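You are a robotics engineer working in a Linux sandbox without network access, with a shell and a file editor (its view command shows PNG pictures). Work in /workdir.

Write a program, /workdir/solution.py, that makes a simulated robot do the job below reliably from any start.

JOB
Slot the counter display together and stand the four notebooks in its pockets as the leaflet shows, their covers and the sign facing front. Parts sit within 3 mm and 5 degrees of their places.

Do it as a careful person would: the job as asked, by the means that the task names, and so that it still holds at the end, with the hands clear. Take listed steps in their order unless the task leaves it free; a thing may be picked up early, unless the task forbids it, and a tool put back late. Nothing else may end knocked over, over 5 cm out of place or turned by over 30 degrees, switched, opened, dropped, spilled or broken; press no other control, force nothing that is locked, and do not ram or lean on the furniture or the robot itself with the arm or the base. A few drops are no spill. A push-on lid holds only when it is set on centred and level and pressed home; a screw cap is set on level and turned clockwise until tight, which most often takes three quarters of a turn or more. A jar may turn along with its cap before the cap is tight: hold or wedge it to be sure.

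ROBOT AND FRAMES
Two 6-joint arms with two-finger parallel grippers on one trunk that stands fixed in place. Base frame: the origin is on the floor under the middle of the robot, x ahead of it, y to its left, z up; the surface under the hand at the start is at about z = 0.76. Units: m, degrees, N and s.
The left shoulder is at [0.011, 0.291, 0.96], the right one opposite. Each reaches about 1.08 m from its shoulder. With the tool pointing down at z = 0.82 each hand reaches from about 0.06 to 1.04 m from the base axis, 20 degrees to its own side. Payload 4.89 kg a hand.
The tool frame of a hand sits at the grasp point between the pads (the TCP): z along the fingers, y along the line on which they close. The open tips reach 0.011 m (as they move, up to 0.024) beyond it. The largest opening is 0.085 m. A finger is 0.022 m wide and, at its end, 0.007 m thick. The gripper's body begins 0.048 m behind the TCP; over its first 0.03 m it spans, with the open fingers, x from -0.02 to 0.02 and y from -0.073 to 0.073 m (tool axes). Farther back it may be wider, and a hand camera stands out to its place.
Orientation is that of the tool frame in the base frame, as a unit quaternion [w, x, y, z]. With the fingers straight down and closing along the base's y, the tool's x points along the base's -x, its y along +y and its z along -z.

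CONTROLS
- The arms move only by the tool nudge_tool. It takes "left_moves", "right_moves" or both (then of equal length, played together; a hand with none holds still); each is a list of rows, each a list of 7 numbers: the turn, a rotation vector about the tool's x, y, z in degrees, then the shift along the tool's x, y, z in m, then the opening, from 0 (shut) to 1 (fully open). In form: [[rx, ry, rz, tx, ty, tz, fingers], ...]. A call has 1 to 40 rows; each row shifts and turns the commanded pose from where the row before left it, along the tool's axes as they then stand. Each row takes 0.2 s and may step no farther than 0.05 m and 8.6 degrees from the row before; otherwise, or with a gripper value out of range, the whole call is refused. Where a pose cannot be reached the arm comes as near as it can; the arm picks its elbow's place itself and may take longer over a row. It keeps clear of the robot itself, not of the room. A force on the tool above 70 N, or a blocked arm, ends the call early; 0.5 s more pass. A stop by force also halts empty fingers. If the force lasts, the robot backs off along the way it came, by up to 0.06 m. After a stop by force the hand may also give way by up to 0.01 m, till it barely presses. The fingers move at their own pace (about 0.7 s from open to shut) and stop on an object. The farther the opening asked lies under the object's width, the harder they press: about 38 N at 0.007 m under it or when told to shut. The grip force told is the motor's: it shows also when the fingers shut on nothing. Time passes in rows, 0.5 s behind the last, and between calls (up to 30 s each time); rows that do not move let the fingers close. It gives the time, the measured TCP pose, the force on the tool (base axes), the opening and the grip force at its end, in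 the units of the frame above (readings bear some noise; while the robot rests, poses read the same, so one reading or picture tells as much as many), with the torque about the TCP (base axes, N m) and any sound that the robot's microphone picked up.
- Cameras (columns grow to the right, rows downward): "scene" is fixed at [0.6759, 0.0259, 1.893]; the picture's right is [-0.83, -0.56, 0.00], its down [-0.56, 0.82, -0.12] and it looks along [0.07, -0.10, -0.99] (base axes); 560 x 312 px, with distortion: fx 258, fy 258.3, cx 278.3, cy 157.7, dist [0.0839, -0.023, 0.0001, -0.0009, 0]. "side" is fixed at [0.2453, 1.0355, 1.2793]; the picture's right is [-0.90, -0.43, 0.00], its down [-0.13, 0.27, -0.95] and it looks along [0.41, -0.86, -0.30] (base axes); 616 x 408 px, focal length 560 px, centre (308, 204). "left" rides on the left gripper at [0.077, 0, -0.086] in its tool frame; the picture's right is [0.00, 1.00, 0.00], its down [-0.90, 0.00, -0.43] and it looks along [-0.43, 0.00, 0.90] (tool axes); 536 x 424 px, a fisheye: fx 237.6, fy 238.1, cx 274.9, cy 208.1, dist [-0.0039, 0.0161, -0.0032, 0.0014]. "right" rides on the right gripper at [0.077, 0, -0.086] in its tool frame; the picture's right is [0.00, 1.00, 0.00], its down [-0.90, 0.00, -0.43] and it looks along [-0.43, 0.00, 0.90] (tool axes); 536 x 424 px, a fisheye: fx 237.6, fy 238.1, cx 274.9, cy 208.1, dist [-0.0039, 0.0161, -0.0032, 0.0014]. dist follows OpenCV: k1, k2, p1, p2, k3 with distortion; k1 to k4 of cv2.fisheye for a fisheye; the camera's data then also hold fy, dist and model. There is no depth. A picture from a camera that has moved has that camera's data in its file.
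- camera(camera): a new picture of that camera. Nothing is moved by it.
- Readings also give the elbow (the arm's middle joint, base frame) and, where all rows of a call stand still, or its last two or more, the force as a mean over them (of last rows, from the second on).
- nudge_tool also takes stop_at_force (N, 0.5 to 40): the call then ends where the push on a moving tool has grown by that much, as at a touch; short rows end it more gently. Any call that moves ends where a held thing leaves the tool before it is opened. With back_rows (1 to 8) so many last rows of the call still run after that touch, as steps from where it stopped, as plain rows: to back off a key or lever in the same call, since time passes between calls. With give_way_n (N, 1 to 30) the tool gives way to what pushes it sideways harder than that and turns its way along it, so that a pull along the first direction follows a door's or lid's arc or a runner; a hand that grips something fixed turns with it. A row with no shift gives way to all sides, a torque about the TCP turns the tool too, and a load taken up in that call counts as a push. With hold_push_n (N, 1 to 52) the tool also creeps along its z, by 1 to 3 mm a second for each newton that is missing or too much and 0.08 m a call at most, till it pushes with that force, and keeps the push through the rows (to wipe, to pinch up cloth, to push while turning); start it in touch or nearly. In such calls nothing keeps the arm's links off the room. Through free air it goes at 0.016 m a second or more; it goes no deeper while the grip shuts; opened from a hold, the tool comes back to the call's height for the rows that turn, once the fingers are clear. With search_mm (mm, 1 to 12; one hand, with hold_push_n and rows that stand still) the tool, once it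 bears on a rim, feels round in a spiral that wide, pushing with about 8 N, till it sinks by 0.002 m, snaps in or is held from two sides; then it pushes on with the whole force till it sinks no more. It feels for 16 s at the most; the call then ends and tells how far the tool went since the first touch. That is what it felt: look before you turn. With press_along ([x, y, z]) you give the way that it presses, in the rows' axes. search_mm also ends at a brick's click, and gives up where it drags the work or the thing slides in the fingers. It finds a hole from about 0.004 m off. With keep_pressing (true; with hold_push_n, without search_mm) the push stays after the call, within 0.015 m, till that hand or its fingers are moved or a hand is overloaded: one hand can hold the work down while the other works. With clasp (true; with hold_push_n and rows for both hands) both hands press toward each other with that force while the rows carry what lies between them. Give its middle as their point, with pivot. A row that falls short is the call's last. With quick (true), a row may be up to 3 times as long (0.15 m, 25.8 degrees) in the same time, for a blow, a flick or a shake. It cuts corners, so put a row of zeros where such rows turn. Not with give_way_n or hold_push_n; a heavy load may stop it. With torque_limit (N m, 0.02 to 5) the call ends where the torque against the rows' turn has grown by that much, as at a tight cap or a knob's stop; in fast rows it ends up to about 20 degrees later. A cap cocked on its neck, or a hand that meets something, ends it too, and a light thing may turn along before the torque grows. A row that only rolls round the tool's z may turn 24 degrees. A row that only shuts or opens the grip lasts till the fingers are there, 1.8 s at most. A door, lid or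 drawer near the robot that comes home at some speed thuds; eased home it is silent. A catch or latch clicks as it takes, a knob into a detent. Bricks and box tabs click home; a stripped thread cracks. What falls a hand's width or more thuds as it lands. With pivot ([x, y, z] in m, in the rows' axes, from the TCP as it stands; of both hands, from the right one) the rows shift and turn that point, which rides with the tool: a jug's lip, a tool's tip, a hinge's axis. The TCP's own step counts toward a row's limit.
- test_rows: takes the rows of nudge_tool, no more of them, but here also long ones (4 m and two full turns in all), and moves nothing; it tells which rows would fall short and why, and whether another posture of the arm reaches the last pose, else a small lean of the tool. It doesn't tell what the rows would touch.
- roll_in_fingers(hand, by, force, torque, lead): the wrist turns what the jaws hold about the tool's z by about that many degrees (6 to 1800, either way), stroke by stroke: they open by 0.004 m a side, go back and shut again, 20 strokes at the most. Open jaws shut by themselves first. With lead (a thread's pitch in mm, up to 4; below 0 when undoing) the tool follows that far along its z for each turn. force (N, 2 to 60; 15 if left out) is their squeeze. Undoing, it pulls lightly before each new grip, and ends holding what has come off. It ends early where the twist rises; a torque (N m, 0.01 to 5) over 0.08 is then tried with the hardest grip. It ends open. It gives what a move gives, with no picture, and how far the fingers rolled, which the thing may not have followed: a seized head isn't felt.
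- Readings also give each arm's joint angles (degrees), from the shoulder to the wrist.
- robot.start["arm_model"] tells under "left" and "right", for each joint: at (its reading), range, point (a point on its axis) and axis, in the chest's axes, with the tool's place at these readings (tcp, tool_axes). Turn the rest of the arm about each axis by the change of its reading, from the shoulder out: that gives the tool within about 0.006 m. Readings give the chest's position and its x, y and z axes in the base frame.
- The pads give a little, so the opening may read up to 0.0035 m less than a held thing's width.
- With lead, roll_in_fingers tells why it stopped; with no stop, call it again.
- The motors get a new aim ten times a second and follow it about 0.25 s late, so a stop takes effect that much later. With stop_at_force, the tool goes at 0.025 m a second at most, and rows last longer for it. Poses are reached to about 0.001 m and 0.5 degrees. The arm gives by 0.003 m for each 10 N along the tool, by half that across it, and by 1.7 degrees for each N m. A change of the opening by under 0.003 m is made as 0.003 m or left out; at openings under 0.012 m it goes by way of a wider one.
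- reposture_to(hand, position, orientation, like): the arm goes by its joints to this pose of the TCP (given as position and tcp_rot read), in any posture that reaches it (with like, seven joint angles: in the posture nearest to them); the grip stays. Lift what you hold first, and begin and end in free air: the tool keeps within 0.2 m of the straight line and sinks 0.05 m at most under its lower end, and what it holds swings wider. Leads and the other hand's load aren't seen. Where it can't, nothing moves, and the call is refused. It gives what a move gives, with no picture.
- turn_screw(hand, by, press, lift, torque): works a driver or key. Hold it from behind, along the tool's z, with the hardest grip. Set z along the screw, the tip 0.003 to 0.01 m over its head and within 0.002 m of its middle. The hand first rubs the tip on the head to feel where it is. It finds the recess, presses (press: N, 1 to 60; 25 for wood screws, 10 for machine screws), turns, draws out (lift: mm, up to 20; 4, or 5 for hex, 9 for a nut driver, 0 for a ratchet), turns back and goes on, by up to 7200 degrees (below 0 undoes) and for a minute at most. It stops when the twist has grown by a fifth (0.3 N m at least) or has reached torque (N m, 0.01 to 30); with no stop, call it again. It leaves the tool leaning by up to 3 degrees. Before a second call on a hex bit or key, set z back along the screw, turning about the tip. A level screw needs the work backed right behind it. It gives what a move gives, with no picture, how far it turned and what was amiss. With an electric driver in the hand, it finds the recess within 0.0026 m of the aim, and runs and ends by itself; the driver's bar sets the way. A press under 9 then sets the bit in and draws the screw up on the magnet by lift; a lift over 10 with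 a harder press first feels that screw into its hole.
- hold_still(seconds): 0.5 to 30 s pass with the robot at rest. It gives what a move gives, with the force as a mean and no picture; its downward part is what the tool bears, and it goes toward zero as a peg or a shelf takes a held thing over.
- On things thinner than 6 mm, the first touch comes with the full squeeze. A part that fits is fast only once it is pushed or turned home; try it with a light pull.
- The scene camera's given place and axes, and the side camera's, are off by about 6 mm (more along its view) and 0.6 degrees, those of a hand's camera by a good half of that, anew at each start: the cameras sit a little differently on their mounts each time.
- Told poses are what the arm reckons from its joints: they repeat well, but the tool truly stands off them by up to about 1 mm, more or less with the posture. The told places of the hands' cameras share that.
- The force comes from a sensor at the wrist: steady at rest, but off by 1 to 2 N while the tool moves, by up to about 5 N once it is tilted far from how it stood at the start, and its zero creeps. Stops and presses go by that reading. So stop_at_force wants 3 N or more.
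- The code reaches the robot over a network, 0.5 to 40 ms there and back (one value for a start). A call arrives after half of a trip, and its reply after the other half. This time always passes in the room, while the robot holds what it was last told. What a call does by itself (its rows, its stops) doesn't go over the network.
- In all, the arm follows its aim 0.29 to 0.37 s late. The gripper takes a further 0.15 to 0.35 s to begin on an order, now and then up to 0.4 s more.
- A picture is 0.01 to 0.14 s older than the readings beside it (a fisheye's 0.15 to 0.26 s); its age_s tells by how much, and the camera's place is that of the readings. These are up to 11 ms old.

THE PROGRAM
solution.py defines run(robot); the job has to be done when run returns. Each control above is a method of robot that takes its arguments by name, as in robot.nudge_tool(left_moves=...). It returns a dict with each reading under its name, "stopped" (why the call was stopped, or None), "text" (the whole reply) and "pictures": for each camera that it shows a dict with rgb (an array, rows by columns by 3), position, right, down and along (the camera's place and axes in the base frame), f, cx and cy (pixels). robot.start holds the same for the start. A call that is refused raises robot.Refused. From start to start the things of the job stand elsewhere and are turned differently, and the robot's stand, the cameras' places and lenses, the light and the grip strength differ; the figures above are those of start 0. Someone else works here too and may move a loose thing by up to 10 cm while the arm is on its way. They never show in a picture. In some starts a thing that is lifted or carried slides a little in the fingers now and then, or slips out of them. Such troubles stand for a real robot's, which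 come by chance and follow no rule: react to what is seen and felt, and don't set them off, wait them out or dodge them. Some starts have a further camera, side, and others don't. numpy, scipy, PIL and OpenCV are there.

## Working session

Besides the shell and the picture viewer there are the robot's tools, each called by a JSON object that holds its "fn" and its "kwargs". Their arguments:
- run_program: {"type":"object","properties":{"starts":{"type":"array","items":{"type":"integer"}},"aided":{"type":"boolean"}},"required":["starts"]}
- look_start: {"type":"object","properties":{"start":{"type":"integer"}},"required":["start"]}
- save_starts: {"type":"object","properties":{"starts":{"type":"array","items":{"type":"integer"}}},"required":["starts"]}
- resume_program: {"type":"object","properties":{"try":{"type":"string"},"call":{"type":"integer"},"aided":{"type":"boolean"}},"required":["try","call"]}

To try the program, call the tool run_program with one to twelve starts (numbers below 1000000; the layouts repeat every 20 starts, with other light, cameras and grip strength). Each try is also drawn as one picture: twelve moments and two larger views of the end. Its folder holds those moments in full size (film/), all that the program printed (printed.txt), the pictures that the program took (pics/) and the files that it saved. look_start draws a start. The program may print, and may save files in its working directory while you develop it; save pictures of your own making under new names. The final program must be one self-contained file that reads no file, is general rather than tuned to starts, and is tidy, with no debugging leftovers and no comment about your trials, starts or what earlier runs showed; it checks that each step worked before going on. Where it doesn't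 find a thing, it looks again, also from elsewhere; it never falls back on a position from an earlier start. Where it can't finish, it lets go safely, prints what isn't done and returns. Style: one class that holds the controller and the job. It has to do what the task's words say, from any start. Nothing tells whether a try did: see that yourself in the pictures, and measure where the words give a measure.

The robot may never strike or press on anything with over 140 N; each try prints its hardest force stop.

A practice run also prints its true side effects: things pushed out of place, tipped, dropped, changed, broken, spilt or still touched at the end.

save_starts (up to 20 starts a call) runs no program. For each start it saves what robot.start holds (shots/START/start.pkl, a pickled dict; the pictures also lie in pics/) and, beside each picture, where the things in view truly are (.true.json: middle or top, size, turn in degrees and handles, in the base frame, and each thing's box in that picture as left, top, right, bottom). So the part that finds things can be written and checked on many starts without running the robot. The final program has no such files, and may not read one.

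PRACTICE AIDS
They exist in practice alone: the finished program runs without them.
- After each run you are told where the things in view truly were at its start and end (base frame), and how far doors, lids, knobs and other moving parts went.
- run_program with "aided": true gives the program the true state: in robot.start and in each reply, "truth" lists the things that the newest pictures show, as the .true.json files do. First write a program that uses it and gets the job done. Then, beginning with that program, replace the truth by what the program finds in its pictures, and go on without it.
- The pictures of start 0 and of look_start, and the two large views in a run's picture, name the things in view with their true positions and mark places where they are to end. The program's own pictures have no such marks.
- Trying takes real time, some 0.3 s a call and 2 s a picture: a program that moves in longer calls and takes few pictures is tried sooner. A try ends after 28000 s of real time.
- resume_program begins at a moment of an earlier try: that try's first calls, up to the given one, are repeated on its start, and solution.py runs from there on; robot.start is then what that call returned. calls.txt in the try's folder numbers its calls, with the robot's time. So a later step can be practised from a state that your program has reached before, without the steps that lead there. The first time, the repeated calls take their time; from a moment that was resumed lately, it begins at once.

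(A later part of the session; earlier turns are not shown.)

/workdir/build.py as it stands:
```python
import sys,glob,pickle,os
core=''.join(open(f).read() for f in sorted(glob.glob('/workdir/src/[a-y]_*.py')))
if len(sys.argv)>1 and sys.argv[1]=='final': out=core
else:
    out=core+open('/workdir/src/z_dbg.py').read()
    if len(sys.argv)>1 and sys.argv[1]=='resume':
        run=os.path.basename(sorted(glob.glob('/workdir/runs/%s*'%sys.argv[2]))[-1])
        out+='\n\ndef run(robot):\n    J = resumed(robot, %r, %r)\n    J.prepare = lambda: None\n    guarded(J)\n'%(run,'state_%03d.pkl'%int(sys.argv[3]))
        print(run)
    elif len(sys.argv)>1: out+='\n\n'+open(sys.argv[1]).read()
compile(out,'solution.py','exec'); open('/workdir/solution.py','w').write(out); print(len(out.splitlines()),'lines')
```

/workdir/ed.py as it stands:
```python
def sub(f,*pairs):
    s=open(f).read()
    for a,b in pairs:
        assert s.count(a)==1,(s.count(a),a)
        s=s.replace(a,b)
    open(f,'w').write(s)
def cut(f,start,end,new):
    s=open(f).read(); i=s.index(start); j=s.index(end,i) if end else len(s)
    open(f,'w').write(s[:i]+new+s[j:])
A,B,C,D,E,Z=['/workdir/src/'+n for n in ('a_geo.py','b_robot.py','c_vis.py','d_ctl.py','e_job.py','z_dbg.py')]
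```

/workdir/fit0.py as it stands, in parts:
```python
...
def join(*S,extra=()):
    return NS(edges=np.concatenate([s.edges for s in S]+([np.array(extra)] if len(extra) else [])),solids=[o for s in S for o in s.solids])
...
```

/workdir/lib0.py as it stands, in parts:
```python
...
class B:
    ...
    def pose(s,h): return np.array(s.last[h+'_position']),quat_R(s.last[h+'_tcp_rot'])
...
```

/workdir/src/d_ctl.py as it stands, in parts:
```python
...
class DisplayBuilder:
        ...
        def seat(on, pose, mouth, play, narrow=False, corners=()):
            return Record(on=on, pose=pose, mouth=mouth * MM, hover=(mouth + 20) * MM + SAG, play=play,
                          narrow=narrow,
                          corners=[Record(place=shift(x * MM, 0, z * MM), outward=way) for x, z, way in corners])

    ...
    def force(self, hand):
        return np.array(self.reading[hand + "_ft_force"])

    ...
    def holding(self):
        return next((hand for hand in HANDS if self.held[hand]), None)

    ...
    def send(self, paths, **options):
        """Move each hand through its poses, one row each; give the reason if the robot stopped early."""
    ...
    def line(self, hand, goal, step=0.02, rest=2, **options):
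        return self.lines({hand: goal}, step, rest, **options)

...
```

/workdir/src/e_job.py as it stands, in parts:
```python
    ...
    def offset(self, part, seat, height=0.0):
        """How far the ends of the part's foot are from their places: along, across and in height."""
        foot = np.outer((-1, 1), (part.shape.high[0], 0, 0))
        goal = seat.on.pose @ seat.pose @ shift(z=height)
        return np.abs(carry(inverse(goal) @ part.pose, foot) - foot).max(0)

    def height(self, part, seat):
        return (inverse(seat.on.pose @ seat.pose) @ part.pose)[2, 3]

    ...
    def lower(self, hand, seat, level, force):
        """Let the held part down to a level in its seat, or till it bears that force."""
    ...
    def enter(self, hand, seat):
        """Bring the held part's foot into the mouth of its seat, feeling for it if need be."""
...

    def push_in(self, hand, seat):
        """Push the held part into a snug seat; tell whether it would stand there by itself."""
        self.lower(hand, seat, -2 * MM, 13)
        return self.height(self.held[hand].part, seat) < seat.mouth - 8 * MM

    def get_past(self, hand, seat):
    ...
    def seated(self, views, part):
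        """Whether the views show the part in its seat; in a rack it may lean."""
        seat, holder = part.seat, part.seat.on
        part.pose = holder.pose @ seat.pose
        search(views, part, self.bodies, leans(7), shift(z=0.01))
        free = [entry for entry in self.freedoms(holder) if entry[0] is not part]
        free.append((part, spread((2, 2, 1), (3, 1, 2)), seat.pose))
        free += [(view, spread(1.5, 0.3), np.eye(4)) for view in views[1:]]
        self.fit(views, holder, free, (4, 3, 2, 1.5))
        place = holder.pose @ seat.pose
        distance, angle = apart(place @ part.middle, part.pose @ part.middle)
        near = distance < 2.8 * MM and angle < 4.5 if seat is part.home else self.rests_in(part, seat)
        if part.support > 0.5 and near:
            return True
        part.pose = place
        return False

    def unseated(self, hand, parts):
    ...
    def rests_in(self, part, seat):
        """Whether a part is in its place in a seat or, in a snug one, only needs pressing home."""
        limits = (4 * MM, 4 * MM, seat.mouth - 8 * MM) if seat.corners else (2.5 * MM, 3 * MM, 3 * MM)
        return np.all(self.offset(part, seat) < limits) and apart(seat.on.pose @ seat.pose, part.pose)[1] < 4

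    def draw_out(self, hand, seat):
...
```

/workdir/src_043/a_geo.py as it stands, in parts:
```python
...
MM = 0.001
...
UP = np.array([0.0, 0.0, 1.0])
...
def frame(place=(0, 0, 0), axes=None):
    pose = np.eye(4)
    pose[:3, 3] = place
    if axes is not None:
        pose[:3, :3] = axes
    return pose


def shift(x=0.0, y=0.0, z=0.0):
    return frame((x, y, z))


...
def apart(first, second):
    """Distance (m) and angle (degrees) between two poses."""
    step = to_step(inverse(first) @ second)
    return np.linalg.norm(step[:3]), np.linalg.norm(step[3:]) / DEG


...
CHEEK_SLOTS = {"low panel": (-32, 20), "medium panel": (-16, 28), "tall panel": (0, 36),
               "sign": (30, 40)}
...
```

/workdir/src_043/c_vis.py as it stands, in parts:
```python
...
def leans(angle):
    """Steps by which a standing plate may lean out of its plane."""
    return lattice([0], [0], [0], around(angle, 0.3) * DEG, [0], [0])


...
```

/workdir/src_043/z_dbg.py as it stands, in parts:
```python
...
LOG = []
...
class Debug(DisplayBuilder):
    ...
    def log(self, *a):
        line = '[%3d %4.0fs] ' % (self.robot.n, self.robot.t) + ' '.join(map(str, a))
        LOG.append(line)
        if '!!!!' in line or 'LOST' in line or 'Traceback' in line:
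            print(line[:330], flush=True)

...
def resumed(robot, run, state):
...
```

```bash
cd /workdir && python3 - <<'EOF'
from ed import *
sub(E, ('''    def push_in(self, hand, seat):
        """Push the held part into a snug seat; tell whether it would stand there by itself."""
        self.lower(hand, seat, -2 * MM, 13)
        return self.height(self.held[hand].part, seat) < seat.mouth - 8 * MM
''', '''    def sway_down(self, hand, seat):
        """Sway the held panel lengthwise as its slots come onto the cheeks, to catch one that leans."""
        part = self.held[hand].part
        rise = (CHEEK_SLOTS[part.name][1] + 1.5) * MM - self.height(part, seat)
        start, along = shift(z=rise) @ self.aim[hand], part.pose[:3, 0]
        if not self.line(hand, start, 0.0025, 0, stop_at_force=13):
            way = [frame(MM * (2.2 * np.sin(row * np.pi / 4) * along - 0.2 * row * UP)) @ start
                   for row in range(1, 25)]
            self.send({hand: way}, stop_at_force=13)

    def push_in(self, hand, seat):
        """Push the held part into a snug seat; tell whether it would stand there by itself."""
        part = self.held[hand].part
        if part is self.panels[0]:
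            self.sway_down(hand, seat)
        self.lower(hand, seat, -2 * MM, 13)
        return self.height(part, seat) < seat.mouth - 8 * MM
'''))
EOF
cat > x40.py <<'EOF'
def run(robot):
    J = resumed(robot, '043_start107', 'case_028_hold.pkl')
    hand = J.holding(); part = J.held[hand].part; seat = part.home
    def show(tag):
        r = J.robot.camera(camera='right')
        J.log(tag, 'h %.1f' % (J.height(part, seat) / MM), 'F', J.force(hand))
        for t in J.robot.truth:
            if 'cheek' in t['name'] and 'holder' not in t['name'] or 'low' in t['name'] or 'base' in t['name']:
                J.log('    ', t['name'], np.array(t['centre']) / MM, t.get('tilt'), t['yaw'], t['foot_top_z'])
    J.enter(hand, seat)
    J.sway_down(hand, seat)
    show('swayed')
    J.lower(hand, seat, -2 * MM, 13)
    show('low')
    print('\n'.join(LOG))
EOF
python3 build.py x40.py
```

```text
2633 lines
```

{"fn": "resume_program", "kwargs": {"try": "043_start107", "call": 150, "aided": true}}

```text
start 107: the program ran to its end; ended at 393 s after 6 calls; force stops 0; side effects: display low is still touched; picture: runs/045_start107/film.png
truly, at the start (base frame, m): plywood cheek middle [0.721, -0.057, 0.816], turned -75.0 degrees; plywood cheek middle [0.732, -0.095, 0.816], turned -75.0 degrees; plywood cheek middle [0.743, -0.134, 0.816], turned -75.0 degrees; low cross panel middle [0.531, 0.427, 0.795], turned -88.0 degrees; medium cross panel middle [0.581, 0.429, 0.808], turned -88.0 degrees; tall cross panel middle [0.631, 0.431, 0.82], turned -88.0 degrees; display sign middle [0.678, 0.432, 0.881], turned -88.0 degrees; green display notebook middle [0.591, -0.236, 0.841], turned -100.0 degrees; purple display notebook middle [0.64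, -0.245, 0.841], turned -100.0 degrees; red display notebook middle [0.69, -0.253, 0.841], turned -100.0 degrees; orange display notebook middle [0.739, -0.261, 0.841], turned -100.0 degrees; notebook holder middle [0.665, -0.249, 0.781], turned -100.0 degrees; cheek holder middle [0.732, -0.095, 0.773], turned -75.0 degrees; panel holder middle [0.606, 0.43, 0.775], turned -88.0 degrees; display base middle [0.7, 0.12, 0.785], turned -90.0 degrees
truly, at the end (base frame, m): plywood cheek middle [0.7, 0.221, 0.812], turned -90.0 degrees; plywood cheek middle [0.7, 0.119, 0.812], turned -90.0 degrees; plywood cheek middle [0.7, 0.016, 0.813], turned -90.0 degrees; low cross panel middle [0.668, 0.119, 0.809], turned -90.0 degrees; medium cross panel middle [0.581, 0.429, 0.808], turned -88.0 degrees; tall cross panel middle [0.631, 0.431, 0.82], turned -88.0 degrees; display sign middle [0.678, 0.432, 0.881], turned -88.0 degrees; green display notebook middle [0.591, -0.236, 0.841], turned -100.0 degrees; purple display notebook middle [0.64, -0.245, 0.841], turned -100.0 degrees; red display notebook middle [0.69, -0.253, 0.841], turned -100.0 degrees; orange display notebook middle [0.739, -0.261, 0.841], turned -100.0 degrees; display base middle [0.7, 0.12, 0.785], turned -90.0 degrees; cheek holder middle [0.732, -0.096, 0.773], turned -75.0 degrees; panel holder middle [0.606, 0.43, 0.775], turned -88.0 degrees; leaflet middle [0.967, 0.007, 0.893], turned -85.0 degrees; notebook holder middle [0.665, -0.249, 0.781], turned -100.0 degrees
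[  1  382s] lower 4 vs seat [-0.   -0.18 37.99] [-0.   -0.16 -0.1 ] dF [ 0.1 -0.9  0.7]
[  4  390s] swayed h 16.9 F [-0.4 -0.8  2.7]
[  4  390s]      plywood cheek [700. 220. 812.] 5 -90.0 [0.764, 0.86]
[  4  390s]      plywood cheek [700. 120. 812.] 0 -90.0 [0.764, 0.86]
[  4  390s]      plywood cheek [700.  16. 813.] 1 -90.0 [0.764, 0.861]
[  4  390s]      low cross panel [668. 119. 825.] 0 -90.0 [0.797, 0.853]
[  4  390s]      display base [700. 120. 785.] 0 -90.0 [0.76, 0.81]
[  5  392s] lower 13 vs seat [ 0.62 -0.09 -0.97] [ 0.08 -0.56 -0.1 ] dF [-1.6 -1.1  3.2]
[  6  392s] low h -1.0 F [-2.  -1.9  5.9]
[  6  392s]      plywood cheek [700. 221. 812.] 3 -90.0 [0.764, 0.86]
[  6  392s]      plywood cheek [700. 119. 812.] 1 -90.0 [0.764, 0.86]
[  6  392s]      plywood cheek [700.  16. 813.] 1 -90.0 [0.764, 0.861]
[  6  392s]      low cross panel [668. 119. 809.] 1 -90.0 [0.78, 0.837]
[  6  392s]      display base [700. 120. 785.] 0 -90.0 [0.76, 0.81]
```

```bash
cd /workdir && python3 - <<'EOF'
from ed import *
sub(E, ('''        if part is self.panels[0]:
            self.sway_down(hand, seat)
''', '''        if part.name in ("low panel", "medium panel"):
            self.sway_down(hand, seat)
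'''),
('''        place = holder.pose @ seat.pose
        distance, angle = apart(place @ part.middle, part.pose @ part.middle)
        near = distance < 2.8 * MM and angle < 4.5 if seat is part.home else self.rests_in(part, seat)
        if part.support > 0.5 and near:
            return True
        part.pose = place
        return False
''', '''        if part.support > 0.5 and self.rests_in(part, seat):
            return True
        part.pose = holder.pose @ seat.pose
        return False
'''),
('''        limits = (4 * MM, 4 * MM, seat.mouth - 8 * MM) if seat.corners else (2.5 * MM, 3 * MM, 3 * MM)
        return np.all(self.offset(part, seat) < limits) and apart(seat.on.pose @ seat.pose, part.pose)[1] < 4
''', '''        distance, angle = apart(seat.on.pose @ seat.pose @ part.middle, part.pose @ part.middle)
        if seat is part.home and not seat.corners:
            return distance < 2.8 * MM and angle < 4.5
        limits = (4 * MM, 4 * MM, seat.mouth - 8 * MM) if seat.corners else (2.5 * MM, 3 * MM, 3 * MM)
        return np.all(self.offset(part, seat) < limits) and angle < 4
'''))
EOF
python3 build.py; cp -r src src_046
```

```text
2616 lines
```

{"fn": "run_program", "kwargs": {"starts": [110,111,112,113,114,115,116,117,118,119,124,129], "aided": true}}

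```text
start 110: the program ran to its end; ended at 1316 s after 461 calls; force stops 0; side effects: none; picture: runs/046_start110/film.png
truly, at the start (base frame, m): plywood cheek middle [0.709, -0.16, 0.816], turned -75.0 degrees; plywood cheek middle [0.719, -0.198, 0.816], turned -75.0 degrees; plywood cheek middle [0.73, -0.237, 0.816], turned -75.0 degrees; low cross panel middle [0.703, 0.303, 0.795], turned -61.0 degrees; medium cross panel middle [0.747, 0.327, 0.808], turned -61.0 degrees; tall cross panel middle [0.79, 0.352, 0.82], turned -61.0 degrees; display sign middle [0.831, 0.375, 0.881], turned -61.0 degrees; green display notebook middle [0.695, -0.389, 0.841], turned -80.0 degrees; purple display notebook middle [0.744, -0.38, 0.841], turned -80.0 degrees; red display notebook middle [0.793, -0.372, 0.841], turned -80.0 degrees; orange display notebook middle [0.842, -0.363, 0.841], turned -80.0 degrees; cheek holder middle [0.719, -0.198, 0.773], turned -75.0 degrees; panel holder middle [0.769, 0.34, 0.775], turned -61.0 degrees; display base middle [0.8, 0.02, 0.785], turned -90.0 degrees; notebook holder middle [0.768, -0.376, 0.781], turned -80.0 degrees
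truly, at the end (base frame, m): plywood cheek middle [0.8, 0.121, 0.812], turned -90.0 degrees; plywood cheek middle [0.801, 0.018, 0.812], turned -90.0 degrees; plywood cheek middle [0.801, -0.085, 0.812], turned -90.0 degrees; low cross panel middle [0.768, 0.018, 0.808], turned -90.0 degrees; medium cross panel middle [0.784, 0.018, 0.82], turned -90.0 degrees; tall cross panel middle [0.801, 0.018, 0.833], turned -90.0 degrees; display sign middle [0.83, 0.019, 0.893], turned -90.0 degrees; green display notebook middle [0.776, -0.032, 0.853], turned -90.0 degrees; purple display notebook middle [0.792, -0.032, 0.883], turned -90.0 degrees; red display notebook middle [0.777, 0.071, 0.853], turned -89.0 degrees; orange display notebook middle [0.792, 0.071, 0.883], turned -89.0 degrees
The display is complete.

start 111: the program ran to its end; ended at 1370 s after 454 calls; force stops 0; side effects: none; picture: runs/046_start111/film.png
truly, at the start (base frame, m): plywood cheek middle [0.806, -0.231, 0.816], turned -111.0 degrees; plywood cheek middle [0.791, -0.268, 0.816], turned -111.0 degrees; plywood cheek middle [0.777, -0.306, 0.816], turned -111.0 degrees; low cross panel middle [0.55, 0.244, 0.795], turned -64.0 degrees; medium cross panel middle [0.595, 0.266, 0.808], turned -64.0 degrees; tall cross panel middle [0.64, 0.288, 0.82], turned -64.0 degrees; display sign middle [0.682, 0.309, 0.881], turned -64.0 degrees; green display notebook middle [0.745, -0.448, 0.841], turned -84.0 degrees; purple display notebook middle [0.795, -0.443, 0.841], turned -84.0 degrees; red display notebook middle [0.844, -0.437, 0.841], turned -84.0 degrees; orange display notebook middle [0.894, -0.432, 0.841], turned -84.0 degrees; notebook holder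 middle [0.819, -0.44, 0.781], turned -84.0 degrees; panel holder middle [0.618, 0.277, 0.775], turned -64.0 degrees; cheek holder middle [0.791, -0.268, 0.773], turned -111.0 degrees; display base middle [0.75, -0.03, 0.785], turned -90.0 degrees
truly, at the end (base frame, m): plywood cheek middle [0.75, 0.069, 0.812], turned -90.0 degrees; plywood cheek middle [0.75, -0.034, 0.812], turned -91.0 degrees; plywood cheek middle [0.75, -0.137, 0.812], turned -91.0 degrees; low cross panel middle [0.718, -0.033, 0.808], turned -90.0 degrees; medium cross panel middle [0.734, -0.034, 0.82], turned -90.0 degrees; tall cross panel middle [0.75, -0.034, 0.833], turned -90.0 degrees; display sign middle [0.78, -0.034, 0.893], turned -90.0 degrees; green display notebook middle [0.726, -0.085, 0.853], turned -90.0 degrees; purple display notebook middle [0.742, -0.085, 0.883], turned -90.0 degrees; red display notebook middle [0.725, 0.018, 0.853], turned -91.0 degrees; orange display notebook middle [0.742, 0.017, 0.883], turned -91.0 degrees; panel holder middle [0.618, 0.277, 0.775], turned -64.0 degrees
The display is complete.

start 112: the program ran to its end; ended at 1337 s after 441 calls; force stops 0; side effects: none; picture: runs/046_start112/film.png
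truly, at the start (base frame, m): plywood cheek middle [0.757, -0.106, 0.816], turned -96.0 degrees; plywood cheek middle [0.753, -0.146, 0.816], turned -96.0 degrees; plywood cheek middle [0.749, -0.186, 0.816], turned -96.0 degrees; low cross panel middle [0.567, 0.355, 0.795], turned -96.0 degrees; medium cross panel middle [0.616, 0.35, 0.808], turned -96.0 degrees; tall cross panel middle [0.666, 0.344, 0.82], turned -96.0 degrees; display sign middle [0.713, 0.339, 0.881], turned -96.0 degrees; green display notebook middle [0.579, -0.304, 0.841], turned -85.0 degrees; purple display notebook middle [0.629, -0.3, 0.841], turned -85.0 degrees; red display notebook middle [0.679, -0.295, 0.841], turned -85.0 degrees; orange display notebook middle [0.729, -0.291, 0.841], turned -85.0 degrees; panel holder middle [0.641, 0.347, 0.775], turned -96.0 degrees; display base middle [0.75, 0.07, 0.785], turned -90.0 degrees; notebook holder middle [0.654, -0.298, 0.781], turned -85.0 degrees; cheek holder middle [0.753, -0.146, 0.773], turned -96.0 degrees
truly, at the end (base frame, m): plywood cheek middle [0.75, 0.173, 0.812], turned -90.0 degrees; plywood cheek middle [0.75, 0.07, 0.812], turned -90.0 degrees; plywood cheek middle [0.75, -0.033, 0.812], turned -91.0 degrees; low cross panel middle [0.718, 0.07, 0.808], turned -90.0 degrees; medium cross panel middle [0.734, 0.07, 0.82], turned -90.0 degrees; tall cross panel middle [0.75, 0.07, 0.833], turned -90.0 degrees; display sign middle [0.78, 0.07, 0.893], turned -90.0 degrees; green display notebook middle [0.725, 0.019, 0.853], turned -90.0 degrees; purple display notebook middle [0.742, 0.02, 0.883], turned -90.0 degrees; red display notebook middle [0.726, 0.122, 0.853], turned -90.0 degrees; orange display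 notebook middle [0.741, 0.122, 0.883], turned -90.0 degrees; panel holder middle [0.641, 0.347, 0.775], turned -96.0 degrees; notebook holder middle [0.654, -0.298, 0.781], turned -85.0 degrees
The display is complete.

start 113: the program ran to its end; ended at 1329 s after 445 calls; force stops 0; side effects: none; picture: runs/046_start113/film.png
truly, at the start (base frame, m): plywood cheek middle [0.579, -0.044, 0.816], turned -85.0 degrees; plywood cheek middle [0.583, -0.084, 0.816], turned -85.0 degrees; plywood cheek middle [0.586, -0.124, 0.816], turned -85.0 degrees; low cross panel middle [0.549, 0.423, 0.795], turned -68.0 degrees; medium cross panel middle [0.596, 0.441, 0.808], turned -68.0 degrees; tall cross panel middle [0.642, 0.46, 0.82], turned -68.0 degrees; display sign middle [0.686, 0.477, 0.881], turned -68.0 degrees; green display notebook middle [0.638, -0.274, 0.841], turned -97.0 degrees; purple display notebook middle [0.688, -0.28, 0.841], turned -97.0 degrees; red display notebook middle [0.737, -0.287, 0.841], turned -97.0 degrees; orange display notebook middle [0.787, -0.293, 0.841], turned -97.0 degrees; display base middle [0.7, 0.12, 0.785], turned -90.0 degrees; panel holder middle [0.619, 0.45, 0.775], turned -68.0 degrees; cheek holder middle [0.583, -0.084, 0.773], turned -85.0 degrees; notebook holder middle [0.712, -0.283, 0.781], turned -97.0 degrees
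truly, at the end (base frame, m): plywood cheek middle [0.698, 0.223, 0.812], turned -91.0 degrees; plywood cheek middle [0.697, 0.12, 0.812], turned -91.0 degrees; plywood cheek middle [0.695, 0.017, 0.812], turned -91.0 degrees; low cross panel middle [0.664, 0.121, 0.808], turned -91.0 degrees; medium cross panel middle [0.681, 0.121, 0.82], turned -91.0 degrees; tall cross panel middle [0.697, 0.12, 0.833], turned -91.0 degrees; display sign middle [0.727, 0.119, 0.893], turned -91.0 degrees; green display notebook middle [0.672, 0.069, 0.853], turned -91.0 degrees; purple display notebook middle [0.688, 0.068, 0.883], turned -91.0 degrees; red display notebook middle [0.673, 0.17, 0.853], turned -91.0 degrees; orange display notebook middle [0.69, 0.171, 0.883], turned -91.0 degrees; panel holder middle [0.619, 0.45, 0.775], turned -68.0 degrees; notebook holder middle [0.712, -0.283, 0.781], turned -97.0 degrees
The display is complete.

start 114: the program ran to its end; ended at 2284 s after 695 calls; force stops 0; side effects: none; picture: runs/046_start114/film.png
truly, at the start (base frame, m): plywood cheek middle [0.669, -0.15, 0.816], turned -87.0 degrees; plywood cheek middle [0.671, -0.19, 0.816], turned -87.0 degrees; plywood cheek middle [0.673, -0.23, 0.816], turned -87.0 degrees; low cross panel middle [0.696, 0.349, 0.795], turned -123.0 degrees; medium cross panel middle [0.738, 0.322, 0.808], turned -123.0 degrees; tall cross panel middle [0.78, 0.295, 0.82], turned -123.0 degrees; display sign middle [0.82, 0.269, 0.881], turned -123.0 degrees; green display notebook middle [0.585, -0.343, 0.841], turned -112.0 degrees; purple display notebook middle [0.631, -0.362, 0.841], turned -112.0 degrees; red display notebook middle [0.678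, -0.38, 0.841], turned -112.0 degrees; orange display notebook middle [0.724, -0.399, 0.841], turned -112.0 degrees; notebook holder middle [0.655, -0.371, 0.781], turned -112.0 degrees; cheek holder middle [0.671, -0.19, 0.773], turned -87.0 degrees; display base middle [0.75, 0.02, 0.785], turned -90.0 degrees; panel holder middle [0.759, 0.308, 0.775], turned -123.0 degrees
truly, at the end (base frame, m): plywood cheek middle [0.75, 0.121, 0.812], turned -90.0 degrees; plywood cheek middle [0.75, 0.018, 0.812], turned -90.0 degrees; plywood cheek middle [0.75, -0.085, 0.812], turned -90.0 degrees; low cross panel middle [0.718, 0.018, 0.808], turned -90.0 degrees; medium cross panel middle [0.733, 0.018, 0.82], turned -90.0 degrees; tall cross panel middle [0.75, 0.018, 0.833], turned -90.0 degrees; display sign middle [0.78, 0.018, 0.893], turned -90.0 degrees; green display notebook middle [0.725, -0.032, 0.853], turned -90.0 degrees; purple display notebook middle [0.595, -0.033, 0.764], turned 42.0 degrees; red display notebook middle [0.726, 0.07, 0.853], turned -90.0 degrees; orange display notebook middle [0.741, 0.068, 0.883], turned -90.0 degrees; notebook holder middle [0.655, -0.371, 0.781], turned -112.0 degrees; cheek holder middle [0.671, -0.192, 0.773], turned -88.0 degrees
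the purple notebook does not sit right; trying again
the fingers missed the purple notebook; trying again
the left hand touches something too early; trying again
the right hand finds no free way; trying again
the left hand finds no free way; trying again
Giving up: the right hand finds no free way.
Not in place: purple notebook

start 115: the simulator could not run this start; take another

start 116: the simulator could not run this start; take another

start 117: the program ran to its end; ended at 1842 s after 522 calls; force stops 0; side effects: none; picture: runs/046_start117/film.png
truly, at the start (base frame, m): plywood cheek middle [0.662, -0.049, 0.816], turned -96.0 degrees; plywood cheek middle [0.658, -0.089, 0.816], turned -96.0 degrees; plywood cheek middle [0.654, -0.129, 0.816], turned -96.0 degrees; low cross panel middle [0.544, 0.441, 0.795], turned -114.0 degrees; medium cross panel middle [0.59, 0.421, 0.808], turned -114.0 degrees; tall cross panel middle [0.635, 0.401, 0.82], turned -114.0 degrees; display sign middle [0.678, 0.382, 0.881], turned -114.0 degrees; green display notebook middle [0.625, -0.229, 0.841], turned -102.0 degrees; purple display notebook middle [0.674, -0.24, 0.841], turned -102.0 degrees; red display notebook middle [0.723, -0.251, 0.841], turned -102.0 degrees; orange display notebook middle [0.772, -0.261, 0.841], turned -102.0 degrees; panel holder middle [0.613, 0.411, 0.775], turned -114.0 degrees; cheek holder middle [0.658, -0.089, 0.773], turned -96.0 degrees; notebook holder middle [0.699, -0.245, 0.781], turned -102.0 degrees; display base middle [0.7, 0.12, 0.785], turned -90.0 degrees
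truly, at the end (base frame, m): plywood cheek middle [0.7, 0.221, 0.812], turned -90.0 degrees; plywood cheek middle [0.7, 0.118, 0.812], turned -90.0 degrees; plywood cheek middle [0.7, 0.015, 0.812], turned -90.0 degrees; low cross panel middle [0.668, 0.119, 0.808], turned -90.0 degrees; medium cross panel middle [0.684, 0.119, 0.82], turned -90.0 degrees; tall cross panel middle [0.7, 0.119, 0.833], turned -90.0 degrees; display sign middle [0.544, 0.441, 0.88], turned -114.0 degrees; green display notebook middle [0.677, 0.068, 0.853], turned -90.0 degrees; purple display notebook middle [0.933, -0.319, 0.764], turned -129.0 degrees; red display notebook middle [0.676, 0.168, 0.853], turned -90.0 degrees; orange display notebook middle [0.772, -0.261, 0.841], turned -102.0 degrees; panel holder middle [0.612, 0.411, 0.775], turned -114.0 degrees; notebook holder middle [0.699, -0.245, 0.781], turned -103.0 degrees
the low panel left the fingers; trying again
the low panel left the fingers; trying again
the purple notebook left the fingers; trying again
the purple notebook cannot be taken up; trying again
the purple notebook cannot be taken up; trying again
the purple notebook cannot be taken up; trying again
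the purple notebook cannot be taken up; trying again
Giving up: the purple notebook cannot be taken up.
Not in place: purple notebook, orange notebook, sign

start 118: the program ran to its end; ended at 1420 s after 492 calls; force stops 0; side effects: none; picture: runs/046_start118/film.png
truly, at the start (base frame, m): plywood cheek middle [0.753, -0.178, 0.816], turned -82.0 degrees; plywood cheek middle [0.759, -0.217, 0.816], turned -82.0 degrees; plywood cheek middle [0.764, -0.257, 0.816], turned -82.0 degrees; low cross panel middle [0.617, 0.321, 0.795], turned -78.0 degrees; medium cross panel middle [0.666, 0.331, 0.808], turned -78.0 degrees; tall cross panel middle [0.715, 0.341, 0.82], turned -78.0 degrees; display sign middle [0.761, 0.35, 0.881], turned -78.0 degrees; green display notebook middle [0.634, -0.364, 0.841], turned -105.0 degrees; purple display notebook middle [0.682, -0.376, 0.841], turned -105.0 degrees; red display notebook middle [0.731, -0.389, 0.841], turned -105.0 degrees; orange display notebook middle [0.779, -0.401, 0.841], turned -105.0 degrees; notebook holder middle [0.707, -0.383, 0.781], turned -105.0 degrees; panel holder middle [0.69, 0.336, 0.775], turned -78.0 degrees; cheek holder middle [0.759, -0.217, 0.773], turned -82.0 degrees; display base middle [0.8, 0.02, 0.785], turned -90.0 degrees
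truly, at the end (base frame, m): plywood cheek middle [0.8, 0.12, 0.812], turned -90.0 degrees; plywood cheek middle [0.8, 0.017, 0.812], turned -90.0 degrees; plywood cheek middle [0.801, -0.086, 0.812], turned -90.0 degrees; low cross panel middle [0.768, 0.018, 0.808], turned -90.0 degrees; medium cross panel middle [0.784, 0.017, 0.82], turned -90.0 degrees; tall cross panel middle [0.8, 0.017, 0.833], turned -90.0 degrees; display sign middle [0.831, 0.017, 0.893], turned -90.0 degrees; green display notebook middle [0.776, -0.034, 0.853], turned -90.0 degrees; purple display notebook middle [0.795, -0.034, 0.883], turned -90.0 degrees; red display notebook middle [0.776, 0.07, 0.853], turned -90.0 degrees; orange display notebook middle [0.791, 0.069, 0.883], turned -90.0 degrees; panel holder middle [0.69, 0.336, 0.775], turned -78.0 degrees; notebook holder middle [0.707, -0.383, 0.781], turned -105.0 degrees
the medium panel left the fingers; trying again
The display is complete.

start 119: the simulator could not run this start; take another

start 124: the program ran to its end; ended at 1546 s after 502 calls; force stops 0; side effects: none; picture: runs/046_start124/film.png
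truly, at the start (base frame, m): plywood cheek middle [0.695, -0.102, 0.816], turned -101.0 degrees; plywood cheek middle [0.688, -0.141, 0.816], turned -101.0 degrees; plywood cheek middle [0.68, -0.181, 0.816], turned -101.0 degrees; low cross panel middle [0.624, 0.401, 0.795], turned -108.0 degrees; medium cross panel middle [0.672, 0.386, 0.808], turned -108.0 degrees; tall cross panel middle [0.719, 0.37, 0.82], turned -108.0 degrees; display sign middle [0.764, 0.356, 0.881], turned -108.0 degrees; green display notebook middle [0.815, -0.297, 0.841], turned -114.0 degrees; purple display notebook middle [0.861, -0.317, 0.841], turned -114.0 degrees; red display notebook middle [0.906, -0.338, 0.841], turned -114.0 degrees; orange display notebook middle [0.952, -0.359, 0.841], turned -114.0 degrees; cheek holder middle [0.688, -0.141, 0.773], turned -101.0 degrees; panel holder middle [0.695, 0.378, 0.775], turned -108.0 degrees
truly, at the end (base frame, m): plywood cheek middle [0.799, 0.168, 0.812], turned -90.0 degrees; plywood cheek middle [0.8, 0.065, 0.812], turned -90.0 degrees; plywood cheek middle [0.801, -0.038, 0.812], turned -90.0 degrees; low cross panel middle [0.768, 0.065, 0.808], turned -90.0 degrees; medium cross panel middle [0.784, 0.065, 0.82], turned -90.0 degrees; tall cross panel middle [0.8, 0.065, 0.833], turned -90.0 degrees; display sign middle [0.83, 0.065, 0.893], turned -90.0 degrees; green display notebook middle [0.775, 0.012, 0.853], turned -90.0 degrees; purple display notebook middle [0.791, 0.014, 0.883], turned -90.0 degrees; red display notebook middle [0.775, 0.117, 0.853], turned -89.0 degrees; orange display notebook middle [0.79, 0.117, 0.883], turned -90.0 degrees; panel holder middle [0.695, 0.378, 0.775], turned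 -108.0 degrees
the middle cheek does not sit right; trying again
The display is complete.

start 129: the simulator could not run this start; take another
```

```bash
cd /workdir && ls runs | tail -14 && free -m && df -h . | tail -1 && du -sh runs && grep -n '!!!\|###' runs/046_start114/log.txt | cut -c1-260
```

```text
044_start107
045_start107
046_start110
046_start111
046_start112
046_start113
046_start114
046_start115
046_start116
046_start117
046_start118
046_start119
046_start124
046_start129
               total        used        free      shared  buff/cache   available
Mem:            3984         350        3668          13         179        3634
Swap:              0           0           0
/dev/vda        252G  6.6G   75G   9% /
5.0G	runs
112:[294  886s] !!! get_past True
194:[444 1319s] !!! mend purple notebook
198:[454 1350s] !!! hunt purple notebook True at [754.73 -33.41 882.63] normal [ 1.   -0.01  0.07] up [-0.07  0.01  1.  ] sup 0.67 vs truth [ 8.73 -0.41 -0.37] yaw -0.3 tilt 3 case 80
199:[454 1350s] !!! slide right [743.02 -33.04 981.67] [ 0.26  0.   -0.97] [-250.    0.    0.] 0.004
203:[477 1460s] !!! hunt purple notebook True at [739.97 -33.66 882.36] normal [ 1.   -0.03  0.05] up [-0.05 -0.    1.  ] sup 0.66 vs truth [ 3.97 -0.66 -0.64] yaw -1.8 tilt 6 case 83
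210:[487 1502s] !!! FAIL RuntimeError('the purple notebook does not sit right')
214:[501 1546s] !!! hunt purple notebook True at [735.63 -38.83 882.25] normal [-0.99  0.   -0.1 ] up [-0.1   0.    0.99] sup 0.82 vs truth [-0.37 -5.83 -0.75] yaw -0.0 tilt 6 case 92
219:[507 1578s] !!! FAIL RuntimeError('the fingers missed the purple notebook')
223:[519 1619s] !!! hunt purple notebook True at [731.16 -37.18 838.6 ] normal [-1. -0.  0.] up [ 0.   -0.01  1.  ] sup 0.56 vs truth [ -4.84  -4.18 -44.4 ] yaw 0.2 tilt 6 case 96
224:[519 1619s] !!! slide left [ 731.69 -102.82  924.87] [ 0.  0. -1.] [-213.07  277.67    0.  ] -0.001
225:[522 1650s] !!! FAIL RuntimeError('the left hand touches something too early')
229:[535 1694s] !!! hunt purple notebook True at [733.45 -19.41 885.36] normal [1.   0.01 0.08] up [-0.08 -0.08  0.99] sup 0.63 vs truth [-2.55 13.59  2.36] yaw 1.0 tilt 6 case 99
234:[544 1740s] !!! hand_over from left
239:[560 1801s] !!! hand_over from right
244:[577 1853s] !!! hand_over from left
249:[593 1917s] !!! FAIL LookupError('the right hand finds no free way')
251:[593 1917s] !!! hand_over from right
256:[610 1980s] !!! hand_over from left
261:[626 2033s] !!! hand_over from right
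266:[641 2082s] !!! FAIL LookupError('the left hand finds no free way')
268:[641 2082s] !!! hand_over from left
273:[656 2144s] !!! hand_over from right
278:[674 2194s] !!! hand_over from left
283:[688 2236s] !!! FAIL LookupError('the right hand finds no free way')
```

```bash
cd /workdir && grep -n '!!!\|###' runs/046_start117/log.txt | cut -c1-260; echo; grep -n '!!!\|###' runs/046_start124/log.txt runs/046_start118/log.txt | cut -c1-260; ls runs/046_start115 runs/046_start116 2>&1 | head
```

```text
59:[135  417s] !!! FAIL RuntimeError('the low panel left the fingers')
65:[150  463s] !!! hunt low panel True at [575.36 115.45 760.95] normal [ 0.  0. -1.] up [ 1. -0.  0.] sup 0.89 vs truth [ 0.36 -0.55 -1.05] yaw -0.2 tilt 90 case 29
73:[163  543s] !!! FAIL RuntimeError('the low panel left the fingers')
78:[177  585s] !!! hunt low panel True at [575.57 117.67 760.94] normal [ 0. -0. -1.] up [1.   0.01 0.  ] sup 0.87 vs truth [ 0.57  0.67 -1.06] yaw -0.3 tilt 90 case 34
86:[188  666s] !!! hand_over from right
165:[390 1272s] !!! FAIL RuntimeError('the purple notebook left the fingers')
170:[401 1302s] !!! hunt purple notebook True at [ 804.32 -154.9   762.45] normal [ 0.  0. -1.] up [ 0.91 -0.41  0.  ] sup 0.85 vs truth [ 0.32  0.1  -1.55] yaw 0.1 tilt 90 case 68
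171:[401 1302s] !!! slide right [ 773.52 -125.01  790.16] [ 0.  0. -1.] [138.58 -57.4    0.  ] 0.004
176:[424 1410s] !!! hunt purple notebook True at [ 944.2  -213.55  762.44] normal [-0.  0. -1.] up [ 0.91 -0.4  -0.  ] sup 0.66 vs truth [ 0.2  -0.55 -1.56] yaw 0.1 tilt 90 case 70
177:[424 1410s] !!! slide right [ 917.18 -212.41  790.15] [ 0.  0. -1.] [ -14.36 -109.06    0.  ] 0.004
182:[445 1514s] !!! hunt purple notebook True at [ 932.   -327.17  762.44] normal [-0. -0. -1.] up [ 0.77 -0.64 -0.  ] sup 0.76 vs truth [ 0.   -0.17 -1.56] yaw -0.5 tilt 90 case 72
183:[445 1514s] !!! slide right [ 932.   -327.17  790.16] [ 0.  0. -1.] [1.31 9.91 0.  ] 0.004
187:[455 1584s] !!! FAIL LookupError('the purple notebook cannot be taken up')
190:[469 1622s] !!! hunt purple notebook True at [ 932.72 -319.31  762.43] normal [ 0.  0. -1.] up [ 0.77 -0.63  0.  ] sup 0.72 vs truth [-0.28 -0.31 -1.57] yaw -0.3 tilt 90 case 74
191:[469 1622s] !!! FAIL LookupError('the purple notebook cannot be taken up')
194:[486 1688s] !!! hunt purple notebook True at [ 932.76 -319.11  762.42] normal [-0. -0. -1.] up [ 0.78 -0.63  0.  ] sup 0.73 vs truth [-0.24 -0.11 -1.58] yaw -0.2 tilt 90 case 76
195:[486 1688s] !!! FAIL LookupError('the purple notebook cannot be taken up')
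199:[505 1758s] !!! hunt purple notebook True at [ 932.67 -319.2   762.43] normal [ 0. -0. -1.] up [ 0.77 -0.63  0.  ] sup 0.71 vs truth [-0.33 -0.2  -1.57] yaw -0.3 tilt 90 case 78
200:[505 1758s] !!! FAIL LookupError('the purple notebook cannot be taken up')
203:[520 1819s] !!! hunt purple notebook True at [ 932.6  -319.23  762.46] normal [-0. -0. -1.] up [ 0.77 -0.64 -0.  ] sup 0.78 vs truth [-0.4  -0.23 -1.54] yaw -0.6 tilt 90 case 80
204:[520 1819s] !!! FAIL LookupError('the purple notebook cannot be taken up')

runs/046_start124/log.txt:36:[102  327s] !!! FAIL RuntimeError('the middle cheek does not sit right')
runs/046_start124/log.txt:40:[113  357s] !!! hunt middle cheek True at [799.67  91.78 818.58] normal [-0.21  0.71 -0.67] up [-0.01  0.68  0.73] sup 0.80 vs truth [-0.33 -0.22 -1.42] yaw -6.9 tilt 43 case 22
runs/046_start124/log.txt:159:[422 1323s] !!! get_past True
runs/046_start118/log.txt:73:[182  540s] !!! FAIL RuntimeError('the medium panel left the fingers')
runs/046_start118/log.txt:76:[197  589s] !!! hunt medium panel True at [665.19 331.88 806.89] normal [0.98 0.2  0.  ] up [-0. -0.  1.] sup 0.87 vs truth [-0.81 -0.12 -1.11] yaw -0.3 tilt 0 case 33
runs/046_start118/log.txt:152:[391 1149s] !!! get_past True
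runs/046_start115:
case_001_find.pkl
case_002_find.pkl
case_003_find.pkl
case_004_find.pkl
pics
printed.txt
solution.py
start.pkl
view_001.pkl
```

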